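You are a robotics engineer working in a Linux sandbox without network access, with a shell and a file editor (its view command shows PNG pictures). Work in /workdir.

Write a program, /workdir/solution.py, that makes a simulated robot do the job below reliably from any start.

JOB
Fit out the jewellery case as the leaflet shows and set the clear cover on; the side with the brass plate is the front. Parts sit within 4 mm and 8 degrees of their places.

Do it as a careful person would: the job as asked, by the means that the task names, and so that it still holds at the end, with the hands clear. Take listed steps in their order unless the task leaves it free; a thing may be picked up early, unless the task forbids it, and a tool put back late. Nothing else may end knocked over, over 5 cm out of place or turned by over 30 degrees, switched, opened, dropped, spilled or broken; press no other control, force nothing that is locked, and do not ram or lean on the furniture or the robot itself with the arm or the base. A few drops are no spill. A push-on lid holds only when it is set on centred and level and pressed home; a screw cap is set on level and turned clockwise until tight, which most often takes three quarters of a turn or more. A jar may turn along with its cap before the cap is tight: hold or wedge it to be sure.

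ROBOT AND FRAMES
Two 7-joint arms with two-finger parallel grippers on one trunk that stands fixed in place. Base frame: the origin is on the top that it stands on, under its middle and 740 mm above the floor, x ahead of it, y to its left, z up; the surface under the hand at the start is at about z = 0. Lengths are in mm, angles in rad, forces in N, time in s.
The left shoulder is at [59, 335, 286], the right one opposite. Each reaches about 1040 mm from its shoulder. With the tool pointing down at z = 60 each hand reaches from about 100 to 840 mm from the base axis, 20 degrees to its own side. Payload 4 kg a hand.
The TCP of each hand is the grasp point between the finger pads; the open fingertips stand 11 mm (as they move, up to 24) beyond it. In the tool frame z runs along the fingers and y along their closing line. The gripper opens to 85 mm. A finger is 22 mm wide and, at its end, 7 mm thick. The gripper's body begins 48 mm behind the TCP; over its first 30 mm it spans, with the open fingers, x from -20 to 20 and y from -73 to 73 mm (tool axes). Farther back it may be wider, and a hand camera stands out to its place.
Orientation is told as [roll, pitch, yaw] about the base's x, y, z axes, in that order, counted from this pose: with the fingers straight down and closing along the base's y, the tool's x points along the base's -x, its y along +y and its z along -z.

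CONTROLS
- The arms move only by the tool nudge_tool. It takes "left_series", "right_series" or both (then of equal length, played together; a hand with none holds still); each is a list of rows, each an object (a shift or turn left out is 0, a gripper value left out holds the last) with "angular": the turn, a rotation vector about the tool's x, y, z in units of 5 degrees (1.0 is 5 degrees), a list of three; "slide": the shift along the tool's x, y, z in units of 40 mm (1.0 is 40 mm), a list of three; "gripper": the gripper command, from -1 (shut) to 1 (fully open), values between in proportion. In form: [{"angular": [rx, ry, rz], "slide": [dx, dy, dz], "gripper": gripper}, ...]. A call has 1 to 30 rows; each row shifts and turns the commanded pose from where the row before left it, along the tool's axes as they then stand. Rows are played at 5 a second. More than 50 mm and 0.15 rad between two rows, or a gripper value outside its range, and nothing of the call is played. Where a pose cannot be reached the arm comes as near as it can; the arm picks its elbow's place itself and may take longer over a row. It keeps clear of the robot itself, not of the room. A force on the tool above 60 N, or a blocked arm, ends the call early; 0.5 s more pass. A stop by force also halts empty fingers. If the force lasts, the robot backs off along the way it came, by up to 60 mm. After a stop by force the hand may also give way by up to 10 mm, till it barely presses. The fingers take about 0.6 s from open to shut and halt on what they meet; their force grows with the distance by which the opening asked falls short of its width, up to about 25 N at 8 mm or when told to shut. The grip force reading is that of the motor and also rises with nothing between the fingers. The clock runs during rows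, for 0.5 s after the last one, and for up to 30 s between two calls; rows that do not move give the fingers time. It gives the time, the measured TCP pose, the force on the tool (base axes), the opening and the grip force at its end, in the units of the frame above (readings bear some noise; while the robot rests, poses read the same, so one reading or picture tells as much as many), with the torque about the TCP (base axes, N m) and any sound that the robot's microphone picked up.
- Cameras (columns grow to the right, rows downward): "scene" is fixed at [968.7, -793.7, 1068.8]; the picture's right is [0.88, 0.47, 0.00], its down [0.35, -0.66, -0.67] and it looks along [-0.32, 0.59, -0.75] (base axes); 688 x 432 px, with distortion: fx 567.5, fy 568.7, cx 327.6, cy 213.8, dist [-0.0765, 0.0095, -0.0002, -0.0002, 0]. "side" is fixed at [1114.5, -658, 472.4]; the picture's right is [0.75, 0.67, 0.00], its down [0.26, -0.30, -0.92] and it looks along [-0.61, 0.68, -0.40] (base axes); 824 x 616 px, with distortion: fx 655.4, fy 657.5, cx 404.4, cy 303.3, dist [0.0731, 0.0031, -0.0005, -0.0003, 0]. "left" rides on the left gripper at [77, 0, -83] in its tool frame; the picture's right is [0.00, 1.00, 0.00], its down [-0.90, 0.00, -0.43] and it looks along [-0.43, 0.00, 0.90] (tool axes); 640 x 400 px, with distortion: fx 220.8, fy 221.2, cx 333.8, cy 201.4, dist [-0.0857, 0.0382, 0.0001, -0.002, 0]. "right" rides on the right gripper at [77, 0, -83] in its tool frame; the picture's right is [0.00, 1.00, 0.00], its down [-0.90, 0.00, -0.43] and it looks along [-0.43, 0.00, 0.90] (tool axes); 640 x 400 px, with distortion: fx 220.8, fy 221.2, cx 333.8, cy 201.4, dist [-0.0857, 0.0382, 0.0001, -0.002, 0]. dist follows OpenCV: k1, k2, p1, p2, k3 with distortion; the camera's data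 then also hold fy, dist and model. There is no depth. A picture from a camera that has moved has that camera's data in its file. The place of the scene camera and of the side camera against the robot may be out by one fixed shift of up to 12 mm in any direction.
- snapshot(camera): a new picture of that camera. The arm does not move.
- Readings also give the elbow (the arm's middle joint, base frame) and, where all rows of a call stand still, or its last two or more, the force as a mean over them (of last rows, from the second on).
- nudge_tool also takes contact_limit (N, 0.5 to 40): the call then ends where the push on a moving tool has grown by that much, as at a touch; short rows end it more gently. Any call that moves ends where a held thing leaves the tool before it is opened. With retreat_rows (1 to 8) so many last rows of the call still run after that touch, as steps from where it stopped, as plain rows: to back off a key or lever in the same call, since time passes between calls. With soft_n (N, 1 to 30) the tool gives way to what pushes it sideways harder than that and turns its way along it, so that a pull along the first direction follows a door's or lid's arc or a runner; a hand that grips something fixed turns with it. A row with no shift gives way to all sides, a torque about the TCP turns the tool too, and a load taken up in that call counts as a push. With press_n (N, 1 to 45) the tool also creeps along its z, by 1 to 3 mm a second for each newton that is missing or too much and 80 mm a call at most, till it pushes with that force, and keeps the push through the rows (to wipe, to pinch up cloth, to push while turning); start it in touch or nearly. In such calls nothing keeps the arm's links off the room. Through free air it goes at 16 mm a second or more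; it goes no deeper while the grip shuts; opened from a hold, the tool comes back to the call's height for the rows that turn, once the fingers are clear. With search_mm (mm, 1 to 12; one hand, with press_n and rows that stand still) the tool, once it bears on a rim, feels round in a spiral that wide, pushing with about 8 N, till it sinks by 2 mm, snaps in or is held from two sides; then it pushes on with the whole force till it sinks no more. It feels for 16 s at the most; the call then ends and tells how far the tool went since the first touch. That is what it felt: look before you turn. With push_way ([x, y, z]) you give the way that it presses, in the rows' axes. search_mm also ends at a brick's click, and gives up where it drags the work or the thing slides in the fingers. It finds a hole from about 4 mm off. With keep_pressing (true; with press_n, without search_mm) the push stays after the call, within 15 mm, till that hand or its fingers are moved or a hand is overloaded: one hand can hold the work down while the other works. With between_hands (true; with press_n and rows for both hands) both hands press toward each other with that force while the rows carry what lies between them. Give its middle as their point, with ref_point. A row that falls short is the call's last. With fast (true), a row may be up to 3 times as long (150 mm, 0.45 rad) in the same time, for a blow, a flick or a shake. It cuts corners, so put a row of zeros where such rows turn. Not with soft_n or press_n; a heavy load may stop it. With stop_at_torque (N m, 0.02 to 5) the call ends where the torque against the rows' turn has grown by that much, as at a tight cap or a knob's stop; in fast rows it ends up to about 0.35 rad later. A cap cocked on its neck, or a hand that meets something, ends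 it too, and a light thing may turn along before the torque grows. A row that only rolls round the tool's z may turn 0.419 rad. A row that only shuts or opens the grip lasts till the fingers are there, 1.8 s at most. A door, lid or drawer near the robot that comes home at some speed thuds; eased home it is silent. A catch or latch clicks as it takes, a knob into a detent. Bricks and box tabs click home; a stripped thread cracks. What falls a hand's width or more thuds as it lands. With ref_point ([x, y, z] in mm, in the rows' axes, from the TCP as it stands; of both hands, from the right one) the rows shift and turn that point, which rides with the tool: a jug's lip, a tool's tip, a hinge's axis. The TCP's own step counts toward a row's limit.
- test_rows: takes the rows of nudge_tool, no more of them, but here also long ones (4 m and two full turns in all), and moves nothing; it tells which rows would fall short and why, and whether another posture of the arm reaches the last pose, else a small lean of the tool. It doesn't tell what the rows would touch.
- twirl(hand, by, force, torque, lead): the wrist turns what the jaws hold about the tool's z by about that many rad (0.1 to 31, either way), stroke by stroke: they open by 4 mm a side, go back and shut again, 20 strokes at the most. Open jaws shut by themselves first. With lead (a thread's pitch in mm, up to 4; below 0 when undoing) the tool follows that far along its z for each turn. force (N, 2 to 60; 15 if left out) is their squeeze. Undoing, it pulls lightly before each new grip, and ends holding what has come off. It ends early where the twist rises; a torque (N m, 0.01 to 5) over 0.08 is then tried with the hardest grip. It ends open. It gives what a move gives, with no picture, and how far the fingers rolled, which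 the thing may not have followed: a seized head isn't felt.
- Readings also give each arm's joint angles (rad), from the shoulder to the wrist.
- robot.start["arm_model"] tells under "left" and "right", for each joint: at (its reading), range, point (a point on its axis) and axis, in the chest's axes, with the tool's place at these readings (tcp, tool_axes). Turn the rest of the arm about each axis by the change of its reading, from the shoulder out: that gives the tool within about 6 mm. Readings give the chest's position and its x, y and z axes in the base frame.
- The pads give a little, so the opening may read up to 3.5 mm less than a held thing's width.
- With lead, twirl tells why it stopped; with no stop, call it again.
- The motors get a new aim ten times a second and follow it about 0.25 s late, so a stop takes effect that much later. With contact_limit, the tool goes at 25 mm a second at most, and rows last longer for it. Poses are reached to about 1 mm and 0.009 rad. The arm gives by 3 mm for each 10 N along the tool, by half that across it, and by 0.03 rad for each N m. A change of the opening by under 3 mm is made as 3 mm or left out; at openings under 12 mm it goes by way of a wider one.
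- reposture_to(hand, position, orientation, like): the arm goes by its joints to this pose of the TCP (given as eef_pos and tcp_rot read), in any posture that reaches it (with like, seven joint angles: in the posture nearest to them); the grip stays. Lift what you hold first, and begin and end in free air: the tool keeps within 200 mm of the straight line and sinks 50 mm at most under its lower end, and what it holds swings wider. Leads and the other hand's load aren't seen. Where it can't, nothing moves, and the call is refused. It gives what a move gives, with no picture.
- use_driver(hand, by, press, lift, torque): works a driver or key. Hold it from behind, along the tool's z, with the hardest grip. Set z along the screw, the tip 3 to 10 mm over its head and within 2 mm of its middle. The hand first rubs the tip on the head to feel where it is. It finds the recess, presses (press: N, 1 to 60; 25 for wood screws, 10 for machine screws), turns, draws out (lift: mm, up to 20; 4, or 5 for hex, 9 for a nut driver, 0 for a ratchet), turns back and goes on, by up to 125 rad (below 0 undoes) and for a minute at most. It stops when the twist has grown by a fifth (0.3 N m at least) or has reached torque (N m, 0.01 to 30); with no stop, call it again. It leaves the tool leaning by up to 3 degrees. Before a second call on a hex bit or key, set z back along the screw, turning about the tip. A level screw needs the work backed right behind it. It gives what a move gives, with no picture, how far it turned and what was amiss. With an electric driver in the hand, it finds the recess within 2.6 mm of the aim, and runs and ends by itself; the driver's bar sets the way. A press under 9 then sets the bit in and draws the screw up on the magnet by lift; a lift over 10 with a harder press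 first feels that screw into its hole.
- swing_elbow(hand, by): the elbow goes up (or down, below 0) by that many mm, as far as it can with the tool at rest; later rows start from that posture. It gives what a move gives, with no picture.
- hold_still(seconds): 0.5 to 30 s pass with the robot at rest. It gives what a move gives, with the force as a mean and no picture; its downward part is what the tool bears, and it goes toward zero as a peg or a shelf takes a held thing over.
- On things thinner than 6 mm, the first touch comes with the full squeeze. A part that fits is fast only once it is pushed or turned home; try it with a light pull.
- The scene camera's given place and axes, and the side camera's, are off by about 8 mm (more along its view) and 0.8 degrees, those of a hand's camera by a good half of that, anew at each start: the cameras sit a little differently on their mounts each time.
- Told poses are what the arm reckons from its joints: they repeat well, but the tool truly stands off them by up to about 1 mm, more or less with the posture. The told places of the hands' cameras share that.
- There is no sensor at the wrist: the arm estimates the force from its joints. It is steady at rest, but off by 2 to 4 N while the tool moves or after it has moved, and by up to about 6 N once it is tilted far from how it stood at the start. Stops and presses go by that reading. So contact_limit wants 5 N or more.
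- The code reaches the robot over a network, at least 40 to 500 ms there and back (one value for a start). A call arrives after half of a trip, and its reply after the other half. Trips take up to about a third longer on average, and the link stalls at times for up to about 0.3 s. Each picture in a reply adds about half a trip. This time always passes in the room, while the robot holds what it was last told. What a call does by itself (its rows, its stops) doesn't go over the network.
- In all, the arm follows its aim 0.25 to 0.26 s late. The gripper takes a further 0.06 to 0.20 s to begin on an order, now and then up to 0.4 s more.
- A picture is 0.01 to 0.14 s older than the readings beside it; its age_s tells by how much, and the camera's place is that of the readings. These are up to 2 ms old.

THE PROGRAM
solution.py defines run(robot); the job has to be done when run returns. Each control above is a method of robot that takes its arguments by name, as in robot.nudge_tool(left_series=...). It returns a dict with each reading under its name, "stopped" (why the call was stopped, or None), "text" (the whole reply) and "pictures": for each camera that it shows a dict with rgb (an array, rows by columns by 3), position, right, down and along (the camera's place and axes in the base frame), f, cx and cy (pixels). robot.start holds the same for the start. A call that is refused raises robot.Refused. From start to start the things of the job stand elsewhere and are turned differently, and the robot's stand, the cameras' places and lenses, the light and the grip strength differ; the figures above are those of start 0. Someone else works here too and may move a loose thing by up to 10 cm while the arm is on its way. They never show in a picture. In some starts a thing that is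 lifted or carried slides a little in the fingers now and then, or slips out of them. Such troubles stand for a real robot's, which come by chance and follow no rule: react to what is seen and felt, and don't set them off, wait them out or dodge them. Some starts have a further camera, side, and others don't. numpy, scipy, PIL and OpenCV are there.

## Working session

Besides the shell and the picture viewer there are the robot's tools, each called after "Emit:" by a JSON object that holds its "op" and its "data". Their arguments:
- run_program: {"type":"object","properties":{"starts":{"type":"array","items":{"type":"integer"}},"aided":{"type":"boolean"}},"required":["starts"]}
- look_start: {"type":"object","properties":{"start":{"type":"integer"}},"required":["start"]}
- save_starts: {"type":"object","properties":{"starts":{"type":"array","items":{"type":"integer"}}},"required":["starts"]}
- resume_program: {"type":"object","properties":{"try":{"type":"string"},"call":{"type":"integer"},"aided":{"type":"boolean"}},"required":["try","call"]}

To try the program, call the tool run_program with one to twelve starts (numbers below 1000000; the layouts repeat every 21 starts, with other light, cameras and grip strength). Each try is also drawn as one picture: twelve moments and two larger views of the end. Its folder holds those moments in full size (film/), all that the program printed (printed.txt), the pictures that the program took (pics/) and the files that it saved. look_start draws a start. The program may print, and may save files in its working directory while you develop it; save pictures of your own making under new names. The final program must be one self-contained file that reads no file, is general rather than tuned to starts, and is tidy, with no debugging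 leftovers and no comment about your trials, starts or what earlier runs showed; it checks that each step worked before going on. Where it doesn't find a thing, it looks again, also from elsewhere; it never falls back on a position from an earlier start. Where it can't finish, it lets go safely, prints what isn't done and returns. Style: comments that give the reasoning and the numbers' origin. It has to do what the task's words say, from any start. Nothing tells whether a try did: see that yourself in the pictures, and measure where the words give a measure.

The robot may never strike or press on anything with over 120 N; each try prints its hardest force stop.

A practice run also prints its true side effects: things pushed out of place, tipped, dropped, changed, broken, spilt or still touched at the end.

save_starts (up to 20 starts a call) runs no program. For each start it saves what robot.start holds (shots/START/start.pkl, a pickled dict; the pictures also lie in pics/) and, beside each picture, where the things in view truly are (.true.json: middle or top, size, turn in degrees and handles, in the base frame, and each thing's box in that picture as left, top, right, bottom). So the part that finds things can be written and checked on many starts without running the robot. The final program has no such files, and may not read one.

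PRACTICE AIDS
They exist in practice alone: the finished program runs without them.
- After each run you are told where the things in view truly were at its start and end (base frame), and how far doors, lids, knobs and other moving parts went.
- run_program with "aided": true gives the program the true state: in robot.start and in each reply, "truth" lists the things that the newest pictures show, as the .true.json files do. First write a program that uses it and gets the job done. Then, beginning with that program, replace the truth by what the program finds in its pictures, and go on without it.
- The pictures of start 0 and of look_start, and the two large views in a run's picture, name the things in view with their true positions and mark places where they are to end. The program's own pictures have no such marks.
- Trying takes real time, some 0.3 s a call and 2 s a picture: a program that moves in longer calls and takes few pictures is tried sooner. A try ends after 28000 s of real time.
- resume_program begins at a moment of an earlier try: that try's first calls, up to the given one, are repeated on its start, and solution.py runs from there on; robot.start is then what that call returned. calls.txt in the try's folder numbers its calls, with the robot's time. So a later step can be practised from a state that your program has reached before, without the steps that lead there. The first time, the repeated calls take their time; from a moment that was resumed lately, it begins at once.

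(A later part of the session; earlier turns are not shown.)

```bash
cd /workdir; ls; wc -l dev/p*.py dev/devhooks.py dev/build.py; cat dev/build.py; cat dev/brief.sh
```

```text
dev
dev_v1
dev_v2
dev_v3
dev_v4
dev_v5
dev_v6
dev_v7
pics
runs
shots
solution.py
start0
v
   224 dev/p1_base.py
    41 dev/p2_parts.py
   227 dev/p3_see.py
   293 dev/p4_find.py
   187 dev/p5_arm.py
   121 dev/p6_grips.py
   703 dev/p7_job.py
    62 dev/devhooks.py
    15 dev/build.py
  1873 total
import glob,sys,pickle,base64
s=''.join(open(f).read() for f in sorted(glob.glob('/workdir/dev/p[0-9]_*.py')))
if 'final' in sys.argv:
    L=s.splitlines(True);out=[]
    for i,l in enumerate(L):
        if l.rstrip().endswith('# dev'): continue
        out.append(l)
    s=''.join(out)
else:
    s+=open('/workdir/dev/devhooks.py').read()
    if 'resume' in sys.argv:
        run,call=sys.argv[2],int(sys.argv[3]);ck=pickle.load(open(f'/workdir/runs/{run}/ck.pkl','rb'));print(list(ck));st=dict(ck[call],call=call)
        s+='import base64\n_state=pickle.loads(base64.b64decode(%r))\n'%base64.b64encode(pickle.dumps(st)).decode()
    if 'extra' in sys.argv: s+=open('/workdir/dev/extra.py').read()
compile(s,'solution.py','exec');open('/workdir/solution.py','w').write(s);print(len(s.splitlines()),'lines')
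#!/bin/bash
# short digest of a run's log
python3 - "$@" <<'P'
import sys,re
for r in sys.argv[1:]:
    print('#####',r);L=open(f'/workdir/runs/{r}/log.txt').read().splitlines()
    for l in L:
        m=re.search(r'ERR\((\S+) (\S+) (\S+)\|(\S+) tilt (\d+)/(\d+)',l);bad=False
        if m:
            e=[float(x) for x in m.groups()];bad=max(map(abs,e[:3]))>(3 if ' found ' in l else 2) or abs(e[3])>3 or abs(e[4]-e[5])>4
        s=re.search(r'short by (\S+)',l)
        if bad or re.search('TROUBLE|Traceback|Error|again|searched|left the|spots|not there',l) or (s and float(s[1])>3.5) or ('STOP' in l and 'as was asked' not in l): print(l[:210])
    print(L[-1])
P
```

```bash
cd /workdir; cat dev/p1_base.py dev/p2_parts.py dev/p3_see.py
```

```text
"""Fits out the jewellery case as its leaflet shows and sets the clear cover on.

Everything is measured with the hands' cameras, by fitting the outlines of known shapes to the
pictures. Lengths are in mm and angles in rad; a pose is a 4 x 4 matrix in the base frame.
"""
import collections
import functools
import itertools
import math

import cv2
import numpy as np
from scipy.spatial import ConvexHull
from scipy.spatial.transform import Rotation

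DEG = math.pi / 180
DOWN = np.diag([-1.0, 1.0, -1.0])  # the tool's axes at roll = pitch = yaw = 0
CAMERA = np.array([77.0, 0.0, -83.0])  # where a hand's camera sits, in the tool's frame
inv = np.linalg.inv
norm = np.linalg.norm


# ------------------------------------------------------------------------------------ poses

def pose(place=(0, 0, 0), axes=np.eye(3)):
    T = np.eye(4)
    T[:3, :3], T[:3, 3] = axes, place
    return T


def shift(x=0.0, y=0.0, z=0.0):
    return pose((x, y, z))


def turn(x=0.0, y=0.0, z=0.0):
    """The turn by a rotation vector, as a pose."""
    return pose(axes=Rotation.from_rotvec((x, y, z)).as_matrix())


def apply(T, points):
    return np.asarray(points, float) @ T[:3, :3].T + T[:3, 3]


def rotvec(T):
    return Rotation.from_matrix(T[:3, :3]).as_rotvec()


def heading(v):
    return math.atan2(v[1], v[0])


def lean(T):
    """How far a pose's z is from upright."""
    return math.acos(np.clip(T[2, 2], -1, 1))


def pointing_down(place, yaw, tilt=0.0):
    """A tool pose; a tilt above 0 swings the fingers toward the side that the camera is on."""
    return shift(*place) @ turn(z=yaw) @ pose(axes=DOWN) @ turn(y=tilt)


def unit(v):
    return v / np.maximum(norm(v, axis=-1, keepdims=True), 1e-9)


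def ramp(value, low, high):
    return np.clip((value - low) / (high - low), 0, 1)


# ----------------------------------------------------------------------------------- shapes

class Solid:
    """The convex hull of some points."""

    def __init__(self, points):
        self.points = np.array(points, float)
        self.hull = ConvexHull(self.points)
        self.planes = np.unique(self.hull.equations.round(6), axis=0)

    def edges(self):
        """Yields the two ends of each edge and the normals of the faces that meet there."""
        normals = self.hull.equations[:, :3]
        for i, (corners, others) in enumerate(zip(self.hull.simplices, self.hull.neighbors)):
            for k, j in enumerate(others):
                if j > i and normals[i] @ normals[j] < 0.9999:
                    yield *self.points[np.delete(corners, k)], normals[i], normals[j]

    def wire(self):
        """Points along the edges, 5 mm apart at most."""
        return np.vstack([np.linspace(a, b, 2 + int(norm(b - a) / 5)) for a, b, _, _ in self.edges()])

    def distance(self, points):
        """Distance from the surface, below 0 inside; too small only off the corners."""
        return (points @ self.planes[:, :3].T + self.planes[:, 3]).max(axis=-1)

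    def span(self, origin, rays):
        """Where origin + t * ray enters and leaves the solid; it misses where enters > leaves."""
        rate = rays @ self.planes[:, :3].T
        t = -(self.planes[:, :3] @ origin + self.planes[:, 3]) / np.where(rate == 0, 1e-12, rate)
        return np.where(rate < 0, t, -np.inf).max(axis=1), np.where(rate >= 0, t, np.inf).min(axis=1)


def box(xs, ys, zs):
    return Solid(list(itertools.product(xs, ys, zs)))


def lathe(*rings):
    """A solid of revolution about z, from (radius, z) pairs."""
    angles = np.arange(20) * math.pi / 10
    return Solid([(r * math.cos(a), r * math.sin(a), z) for r, z in rings for a in angles])


def loaf(length, width, height, radius):
    """A block round its middle with flat ends across x and the two upper long edges rounded."""
    arc = [(width / 2 - radius * (1 - math.cos(a)), height / 2 - radius * (1 - math.sin(a)))
           for a in np.linspace(0, math.pi / 2, 7)]
    profile = arc + [(width / 2, -height / 2)]
    return Solid([(x, s * y, z) for x in (-length / 2, length / 2) for s in (-1, 1) for y, z in profile])


class Shape:
    """A rigid thing made of convex solids, with sample points along its edges."""

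    def __init__(self, name, colour, solids, spacing=3.0):
        self.name, self.colour, self.solids = name, colour, solids
        self.corners = np.vstack([s.points for s in solids])
        self.low, self.high = self.corners.min(axis=0), self.corners.max(axis=0)
        self.middle, self.radius = (self.low + self.high) / 2, norm(self.high - self.low) / 2
        samples = []
        for solid in solids:
            for a, b, one, other in solid.edges():
                count = max(1, round(norm(b - a) / spacing))
                samples += [(a + (b - a) * (k + 0.5) / count, unit(b - a), one, other) for k in range(count)]
        points, _, one, other = samples = np.array(samples).transpose(1, 0, 2)
        # Of the four quarters round a real edge one is filled (a ridge) or three are (a nook).
        filled = sum(self.distance(points + 0.2 * (i * one + j * other)) < 0
                     for i in (-1, 1) for j in (-1, 1))
        self.sharp = (one * other).sum(axis=1) < 0.7
        real = np.where(self.sharp, filled % 2 == 1, self.distance(points + 0.1 * (one + other)) > 0)
        self.points, self.along, self.one, self.other = samples[:, real]
        self.sharp = self.sharp[real]

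    def distance(self, points):
        return np.min([s.distance(points) for s in self.solids], axis=0)

    def skin(self):
        """Points spread evenly over the surface, and the normals there, as long as each one's share of it."""
        corners = np.vstack([s.points[s.hull.simplices] for s in self.solids])
        normals = np.vstack([s.hull.equations[:, :3] for s in self.solids])
        areas = norm(np.cross(corners[:, 1] - corners[:, 0], corners[:, 2] - corners[:, 0]), axis=1) / 2
        which = np.searchsorted(np.cumsum(areas), np.linspace(0, areas.sum(), 300, endpoint=False))
        points = np.einsum("ij,ijk->ik", np.random.default_rng(0).dirichlet((1, 1, 1), 300), corners[which])
        outer = self.distance(points + 0.1 * normals[which]) > 0
        return points[outer], normals[which][outer] / outer.sum()

    def blocks(self, origin, points, reach=1.0):
        """Which sight lines from origin meet the shape before reach times the way to the points."""
        met = np.zeros(len(points), bool)
        for solid in self.solids:
            enters, leaves = solid.span(origin, points - origin)
            met |= (enters < leaves - 1e-4) & (enters < reach) & (leaves > 0)
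        return met

    def outline(self, origin, pixel):
        """The edge samples seen from origin, given the angle that a pixel takes up.

        Gives their indices, the way across each edge (outward on the contour), and which lie on
        the contour. Inner edges within 3.5 pixels of the contour would be taken for it.
        """
        rays = self.points - origin
        facing = (rays * self.one).sum(axis=1) < 0, (rays * self.other).sum(axis=1) < 0
        index = np.flatnonzero(np.where(self.sharp, facing[0] | facing[1], facing[0] != facing[1]))
        points, rays = self.points[index], rays[index]
        across = unit(np.cross(rays, self.along[index]))
        across *= np.where((across * (self.one + self.other)[index]).sum(axis=1) < 0, -1, 1)[:, None]
        step = across * pixel * norm(rays, axis=1, keepdims=True)
        contour = ~self.blocks(origin, points + 0.3 * step, np.inf)
        inner = self.blocks(origin, points + 3.5 * step, np.inf) & self.blocks(origin, points - 3.5 * step, np.inf)
        keep = ~self.blocks(origin, points, 0.995) & (contour | inner & self.sharp[index])
        return index[keep], across[keep], contour[keep]


class Thing:
    """A shape at a pose."""

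    def __init__(self, shape, T):
        self.shape, self.T = shape, T

    @property
    def middle(self):
        return apply(self.T, self.shape.middle)

    def distance(self, points):
        return self.shape.distance(apply(inv(self.T), points))

    def near_sight(self, origin, target, radius):
        """Whether it comes within radius of the straight line from origin to target."""
        way = target - origin
        along = np.clip((self.middle - origin) @ way / max(way @ way, 1e-9), 0, 1)
        return norm(origin + along * way - self.middle) < radius + self.shape.radius


def tip_reach(gap):
    """How far the fingertips stand beyond the TCP: they swing on 57 mm links, 11 mm when open."""
    return math.sqrt(57 ** 2 - (gap / 2 - 5.5) ** 2) - 32.4


def gripper(gap):
    """The gripper at an opening, in the tool frame, traced from the hand cameras' pictures."""
    tip, face = tip_reach(gap), gap / 2
    solids = [box((-38, 38), (-45, 45), (-170, -66)), box((-20, 20), (-45, 45), (-70, -48))]
    for side in (-1, 1):
        def slices(*rows):
            return Solid([(x, side * y, z) for half, ys, z in rows for x in (-half, half) for y in ys])
        solids += [slices((11, (face, face + 7.5), tip), (11, (face, face + 7.5), tip - 38)),
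                   slices((7, (face, face + 7.5), tip - 8), (7, (face, face + 15), tip - 38)),
                   slices((14, (face + 1, face + 15), tip - 37), (14, (face + 1, face + 33), tip - 47),
                          (14, (face + 1, face + 33), tip - 57)),
                   slices((20, (face + 1, face + 15), tip - 40), (20, (face + 1, face + 33), tip - 52),
                          (20, (6, 70), -80))]
    return solids


# The sizes of the kit were measured by fitting these shapes to close pictures from many sides.
# The case's frame lies under its middle, with x along its length and the brass plate toward -y.
BOARD, PLINTH, RIM, FLOOR = 6.0, 10.0, 38.0, 12.3
CASE = Shape("case", "dark", [
    box((-117, 117), (-82, 82), (0, PLINTH)), box((-100, 100), (-65, 65), (PLINTH, FLOOR)),
    *(box((-106.2, 106.2), (s * 65, s * 71.2), (PLINTH, RIM)) for s in (-1, 1)),
    *(box((s * 100, s * 106.2), (-65, 65), (PLINTH, RIM)) for s in (-1, 1))], spacing=4)
LONG = Shape("long divider", "wood", [box((-102.5, 102.5), (-2, 2), (-12, 0)), *(
    box(xs, (-2, 2), (0, 12)) for xs in ((-102.5, -53.5), (-48.5, -2.5), (2.5, 48.5), (53.5, 102.5)))], spacing=2)
SHORT = Shape("short divider", "wood", [box((-67.5, 67.5), (-2, 2), (0.5, 12)), *(
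    box(xs, (-2, 2), (-12, 0.5)) for xs in ((-67.5, -2.5), (2.5, 67.5)))], spacing=2)
ROLL = Shape("ring roll", "teal", [loaf(44.2, 30, 36.8, 13.5)], spacing=2)
PILLOW = Shape("watch pillow", "pink", [loaf(44.2, 59.8, 36.8, 14)], spacing=2)
CONE = Shape("ring cone", "white", [box((-22.3, 22.3), (-30, 30), (0, 6)),
                                    lathe((11.8, 6), (7.9, 41), (4.1, 46.5))], spacing=2)
KNOB = Shape("knob", "red", [lathe((7, 62.4), (11, 66.4), (11, 78), (7, 82))], spacing=2)
COVER = Shape("cover", "glass", [box((-111.7, 111.7), (-77, 77), (0, 55)), *KNOB.solids], spacing=3)
BASKET = Shape("basket", "dark", [Solid([(x * (141 + z / 17), y * (106 + z / 17), z)
                                         for x in (-1, 1) for y in (-1, 1) for z in (0, 85)])], spacing=8)
PLATE = Shape("board", "board", [box((-150, 150), (-125, 125), (0, BOARD))], spacing=5)
POSTS = [*((-105, y, 9, 12) for y in (-75, 75)), *((x, y, 12, 9) for x in (5, 85) for y in (-85, -35, 15))]
RACK = Shape("rack", "board", PLATE.solids + [box((x - dx, x + dx), (y - dy, y + dy), (BOARD, 15))
                                              for x, y, dx, dy in POSTS], spacing=50)
DIVIDERS = LONG, SHORT

# The leaflet's steps in their order: each part with its seat in the case's frame. Dividers at
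# x = 0 and +-51 and at y = 0 leave cells of 47 x 63 mm inside the lining.
STEPS = [(LONG, shift(0, 0, FLOOR + 12)),
         *((SHORT, shift(x, 0, FLOOR + 12) @ turn(z=math.pi / 2)) for x in (0, -51, 51)),
         *((ROLL, shift(x, y, FLOOR + 18.4)) for x in (-25.5, 76.5) for y in (-49.5, -18)),
         (CONE, shift(-76.5, -33.5, FLOOR)),
         *((PILLOW, shift(x, 33.5, FLOOR + 18.4)) for x in (-76.5, 25.5)),
         (COVER, shift(0, 0, FLOOR))]


@functools.lru_cache(None)
def case_with(dividers):
    """The case and its first so many dividers as one shape: their bright edges are the clearest."""
    solids = [Solid(apply(seat, solid.points)) for shape, seat in STEPS[:dividers] for solid in shape.solids]
    return Shape("case", "dark", CASE.solids + solids, spacing=4)

# ---------------------------------------------------------------------------------- pictures

class Eye:
    """What is known about one hand's camera at this start."""

    def __init__(self):
        self.fix = np.eye(4)  # from its told pose to its true one
        self.doubt = 7.0      # how far off it may still be
        self.table = None     # the table's colour as it sees it, for its white balance


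class View:
    """One picture of a hand's camera, with the tool's pose and opening at the time."""

    def __init__(self, picture, eye, tool, gap):
        # The tool's reading strays by up to 1 mm against the camera's, so a held part is tied to the latter.
        self.eye, self.gap, self.tool = eye, gap, pose(picture["position"], tool[:3, :3]) @ shift(*-CAMERA)
        self.rgb = np.asarray(picture["rgb"], np.float32)
        axes = np.stack([picture["right"], picture["down"], picture["along"]], axis=1)
        self.told = pose(picture["position"], Rotation.from_matrix(axes).as_matrix())
        self.focal = np.array([picture["f"], picture.get("fy", picture["f"])])
        self.centre = np.array([picture["cx"], picture["cy"]])
        self.dist = picture.get("dist", (0, 0, 0, 0, 0))
        self.maps = {}
        if eye.table is None:
            eye.table = self.table_colour()

    @property
    def pose(self):
        return self.told @ self.eye.fix

    def pixels(self, local):
        """Where points given in the camera's frame show, by OpenCV's lens model."""
        k1, k2, p1, p2, k3 = self.dist
        x, y = np.moveaxis(np.clip(local[..., :2] / np.maximum(local[..., 2:], 1.0), -3, 3), -1, 0)
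        r2 = x * x + y * y
        radial = 1 + r2 * (k1 + r2 * (k2 + r2 * k3))
        bent = (x * radial + 2 * p1 * x * y + p2 * (r2 + 2 * x * x),
                y * radial + p1 * (r2 + 2 * y * y) + 2 * p2 * x * y)
        return np.stack(bent, axis=-1) * self.focal + self.centre

    def project(self, points):
        return self.pixels(apply(inv(self.pose), points))

    @staticmethod
    def read(image, pixels):
        """An image's values at pixels, interpolated; 0 outside."""
        flat = pixels.reshape(-1, 2).astype(np.float32)
        grid = np.resize(flat, (len(flat) // 1024 + 1, 1024, 2))  # remap takes only so many columns
        values = cv2.remap(image, grid, None, cv2.INTER_LINEAR).reshape(-1, *image.shape[2:])
        return values[:len(flat)].reshape(pixels.shape[:-1] + image.shape[2:])

    def silhouette(self, solids, T):
        """A picture that is 1 where solids at the pose T show."""
        mask = np.zeros(self.rgb.shape[:2], np.float32)
        for solid in solids:
            local = apply(inv(self.pose) @ T, solid.wire)
            pixels = self.pixels(local[local[:, 2] > 25]).clip(-900, 1500).astype(np.int32)
            if len(pixels):
                cv2.fillConvexPoly(mask, cv2.convexHull(pixels), 1)
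        return mask

    def free(self, pixels):
        """Which pixels lie in the picture and clear of the hand's own fingers."""
        key = "free", self.eye.doubt
        if key not in self.maps:
            size = 2 * round(2.5 * self.eye.doubt) + 1  # a millimetre at the fingers is 2.5 pixels
            hidden = cv2.dilate(self.silhouette(gripper(self.gap), self.tool), np.ones((size, size)))
            self.maps[key] = np.pad(1 - hidden[4:-4, 4:-4], 4)
        return self.read(self.maps[key], pixels) > 0.9

    def table_colour(self):
        """The median of the bright, warm pixels over the strip where the kit is laid out."""
        x, y = np.meshgrid(np.arange(330, 640, 6), np.arange(-450, 600, 6))
        pixels = self.project(np.stack([x, y, 0 * x], axis=-1).reshape(-1, 3))
        logs = np.log(self.read(self.rgb, pixels[self.free(pixels)]) + 6)
        warm = (logs[:, 0] - logs[:, 2] > 0.2) & (logs[:, 1] - logs[:, 2] > 0.1)
        bright = logs[:, 1] > np.percentile(logs[:, 1], 55)
        return np.median(logs[warm & bright] if (warm & bright).sum() > 50 else logs[bright], axis=0)

    def ratios(self):
        """Log ratios against the table's colour: red - green, blue - green, and green."""
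        logs = np.log(cv2.GaussianBlur(self.rgb, (0, 0), 0.7) + 6) - self.eye.table
        red, blue, light = logs[..., 0] - logs[..., 1], logs[..., 2] - logs[..., 1], logs[..., 1]
        table = light[(abs(red) < 0.05) & (abs(blue) < 0.07) & (light > -0.5)]
        return red, blue, light - (np.percentile(table, 70) if len(table) > 3000 else 0)  # the exposure varies

    def likeness(self, colour):
        """How much each pixel looks like a material, from 0 to 1.

        The ratios measure: rolls (-.7, .23, -.3), pillows (.18, .37, 0), the knob (.11, .31, -.5),
        the lining (.33, .42, -.9), boards (-.18, .31, -.6), the cone (-.12, .2, .15). A divider's
        upturned faces are cream (-.08, .12, .1); its upright ones are as tan as the table.
        """
        if colour not in self.maps:
            red, blue, light = self.ratios
            magenta = ramp(red, -0.02, 0.1) * ramp(blue, 0.14, 0.28)
            self.maps[colour] = {
                "teal": lambda: ramp(red + 0.6 * blue, -0.11, -0.28),
                "pink": lambda: magenta * (0.6 + 0.4 * ramp(light, -1.1, -0.4)),
                "light pink": lambda: magenta * ramp(light, -0.95, -0.5),
                "red": lambda: ramp(red, -0.5, 0.5),  # the glass knob reddens whatever is behind it
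                "pale": lambda: ramp(red, 0.1, 0.02) * ramp(red, -0.4, -0.3) * ramp(light, -1.3, -0.9),
                "dark": lambda: np.max([ramp(light, -0.1, -1.0), magenta, self.likeness("teal")], axis=0),
                "white": lambda: ramp(light, -0.5, -0.05) * ramp(blue, 0.06, 0.15) * ramp(red, 0.04, -0.03),
                "board": lambda: ramp(red, -0.05, -0.12) * ramp(red, -0.4, -0.3) * ramp(blue, 0.18, 0.26),
                "tan": lambda: ramp(blue, 0.27, 0.15) * ramp(red, -0.25, -0.15) * ramp(light, -1.6, -1.1),
                "bare": lambda: np.maximum(self.likeness("board") * ramp(blue, 0.5, 0.42),
                                           self.likeness("tan") * ramp(light, -0.35, -0.2)),
                "cream": lambda: (ramp(blue - red, 0.06, 0.14) * ramp(red, 0.03, -0.02) * ramp(light, -1.0, -0.7)
                                  * np.maximum(ramp(blue - red, 0.38, 0.28), ramp(light, -0.1, 0.1))),
                # A board's edge blurs to cream too, in a line that the opening removes.
                "wood": lambda: np.maximum(0.55 * self.likeness("tan"),
                                           cv2.morphologyEx(self.likeness("cream"), cv2.MORPH_OPEN, np.ones((3, 3)))),
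            }[colour]().astype(np.float32)
        return self.maps[colour]


def find_edges(view, shape, T, reach, others=()):
    """Looks within reach pixels of the outline of shape at pose T for the picture's edges.

    A wide search takes only the contour, where the shape's material ends. A narrow one takes any
    change of colour, which places an edge without bias. others are things that may hide it.
    Gives, for all samples in sight: their indices, normals in the picture, offsets, and strengths.
    """
    camera = view.pose[:3, 3]
    index, across, contour = shape.outline(apply(inv(T), camera), 1 / view.focal[0])
    points = shape.points[index]
    world = apply(T, points)
    pixels = view.project(world)
    tangent = view.project(apply(T, points + 0.1 * shape.along[index])) - pixels
    normal = unit(tangent[:, ::-1] * (1, -1))
    normal *= np.sign(((view.project(apply(T, points + 0.1 * across)) - pixels) * normal).sum(axis=1))[:, None]
    wide = reach > 3 and shape.colour != "glass"
    keep = view.free(pixels) & (contour | (not wide))
    for other in others:
        if other.shape is not COVER and other.near_sight(camera, apply(T, shape.middle), shape.radius):
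            back = inv(other.T)
            for nudge in (-1.5, 1.5):
                beside = world + nudge * across @ T[:3, :3].T
                keep &= ~other.shape.blocks(apply(back, camera), apply(back, beside), 0.97)
    index, pixels, normal = index[keep], pixels[keep], normal[keep]

    steps = np.arange(-reach - 1.5, reach + 1.51, 0.5)
    lines = pixels[:, None] + steps[:, None] * normal[:, None]
    image = view.likeness(shape.colour) if wide else view.rgb
    sideways = normal[:, None, ::-1] * (1, -1)
    profile = sum(view.read(image, lines + k * sideways) for k in (-1.5, 0, 1.5)) / 3
    change = profile[:, 4:] - profile[:, :-4]  # over 2 pixels, about the width of the blur
    strength = -60 * change if wide else norm(change, axis=-1)
    steps = steps[2:-2]
    peak = (strength[:, 1:-1] >= strength[:, :-2]) & (strength[:, 1:-1] >= strength[:, 2:])
    merit = peak * strength[:, 1:-1] * np.exp(-0.5 * (steps[1:-1] / reach) ** 2)
    best, rows = merit.argmax(axis=1) + 1, np.arange(len(index))
    before, top, after = (strength[rows, best + k] for k in (-1, 0, 1))
    offset = steps[best] + 0.25 * np.clip((before - after) / np.minimum(before - 2 * top + after, -1e-6), -2, 2)
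    found = peak[rows, best - 1] & view.free(pixels + offset[:, None] * normal)
    return index, normal, offset, np.where(found, np.maximum(top, 0), 0)


# Spreads of a pose: three turns, three shifts. Hundreds of samples outweigh all but very small ones.
FREE = (0.3, 0.3, 0.5, 50, 50, 20)
FLAT = (0.0005, 0.0005, 0.5, 50, 50, 0.02)   # flat on something of known height
UPRIGHT = (0.002, 0.002, 0.5, 50, 50, 0.5)   # the same, with room for the arm's own error
ROUND = (0.002, 0.002, 0.002, 50, 50, 15)    # a ball, whose turn doesn't show
MOUNT = (0.01, 0.01, 0.01, 4, 4, 8)          # a hand's camera: 0.5 degrees and 4 mm, more along its view


def fit(shape, views, T, spread, reaches=(10, 6, 4, 2.5, 2, 1.5), axes=np.eye(3), others=(), eye=None):
    """Moves the pose T till the shape's outline lies on the edges in the views.

    spread tells how far it may go, about and along axes. With eye, that camera's place on its
    mount is fitted too. Gives the pose and the share of the outline that lies on an edge.
    """
    prior, support = T, 0.0
    stiffness = 1 / np.square(np.r_[spread, MOUNT if eye else [1e-6] * 6])
    for reach in reaches:
        matches = [(view, *find_edges(view, shape, T, reach, others)) for view in views]
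        aims = [view.project(apply(T, shape.points[index])) + offset[:, None] * normal
                for view, index, normal, offset, _ in matches]
        for width in (reach, 0.5 * reach, 0.3 * reach):
            gone = np.zeros(12)
            gone[:6] = np.r_[rotvec(T @ inv(prior)) @ axes, (T - prior)[:3, 3] @ axes]
            if eye:
                gone[6:] = np.r_[rotvec(eye.fix), eye.fix[:3, 3]]
            matrix, pull, hits = np.diag(stiffness), -stiffness * gone, []
            for (view, index, normal, _, strength), aim in zip(matches, aims):
                world = apply(T, shape.points[index])
                local = apply(inv(view.pose), world)
                pixels = view.pixels(local)
                miss = ((aim - pixels) * normal).sum(axis=1)
                slope = np.stack([((view.pixels(local + step) - pixels) * normal).sum(axis=1) * 100
                                  for step in np.eye(3) / 100], axis=1)
                outer = slope @ view.pose[:3, :3].T
                jacobian = np.hstack([np.cross(world - T[:3, 3], outer) @ axes, outer @ axes,
                                      -np.cross(local, slope), -slope])
                # Neighbouring samples err alike, so each counts as a 1 pixel measurement at best.
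                weight = ramp(strength, 3, 20) / (1 + (miss / width) ** 2) ** 2
                matrix += jacobian.T @ (jacobian * weight[:, None])
                pull += jacobian.T @ (weight * miss)
                hits.append((strength > 5) & (abs(miss) < max(1.0, 0.3 * reach)))
            step = np.linalg.solve(matrix, pull)
            T = pose(T[:3, 3] + axes @ step[3:6], turn(*axes @ step[:3])[:3, :3] @ T[:3, :3])
            if eye:
                eye.fix = eye.fix @ shift(*step[9:]) @ turn(*step[6:9])
            hits = np.concatenate(hits)
            support = hits.sum() / max(len(hits), 25)
    return T, support


def crispness(shape, view, T):
    """How strong the edges right under an outline are: it tells which of two close edges is which."""
    _, _, offset, strength = find_edges(view, shape, T, 1.5)
    return (strength * np.exp(-offset ** 2)).sum()


def least_support(shape, views, T, others=()):
    """The share of an outline that lies on edges, of its worse direction: low if a fit slid along the other."""
    hits, ways = [], []
    for view in views:
        index, _, offset, strength = find_edges(view, shape, T, 1.5, others)
        hits.extend((strength > 10) & (abs(offset) < 1.2))
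        ways.extend(np.argmax(abs(shape.along[index]), axis=1))
    hits, ways = np.array(hits), np.array(ways)
    return min((hits[ways == k].mean() for k in (0, 1) if (ways == k).sum() >= 15), default=0.0)
```

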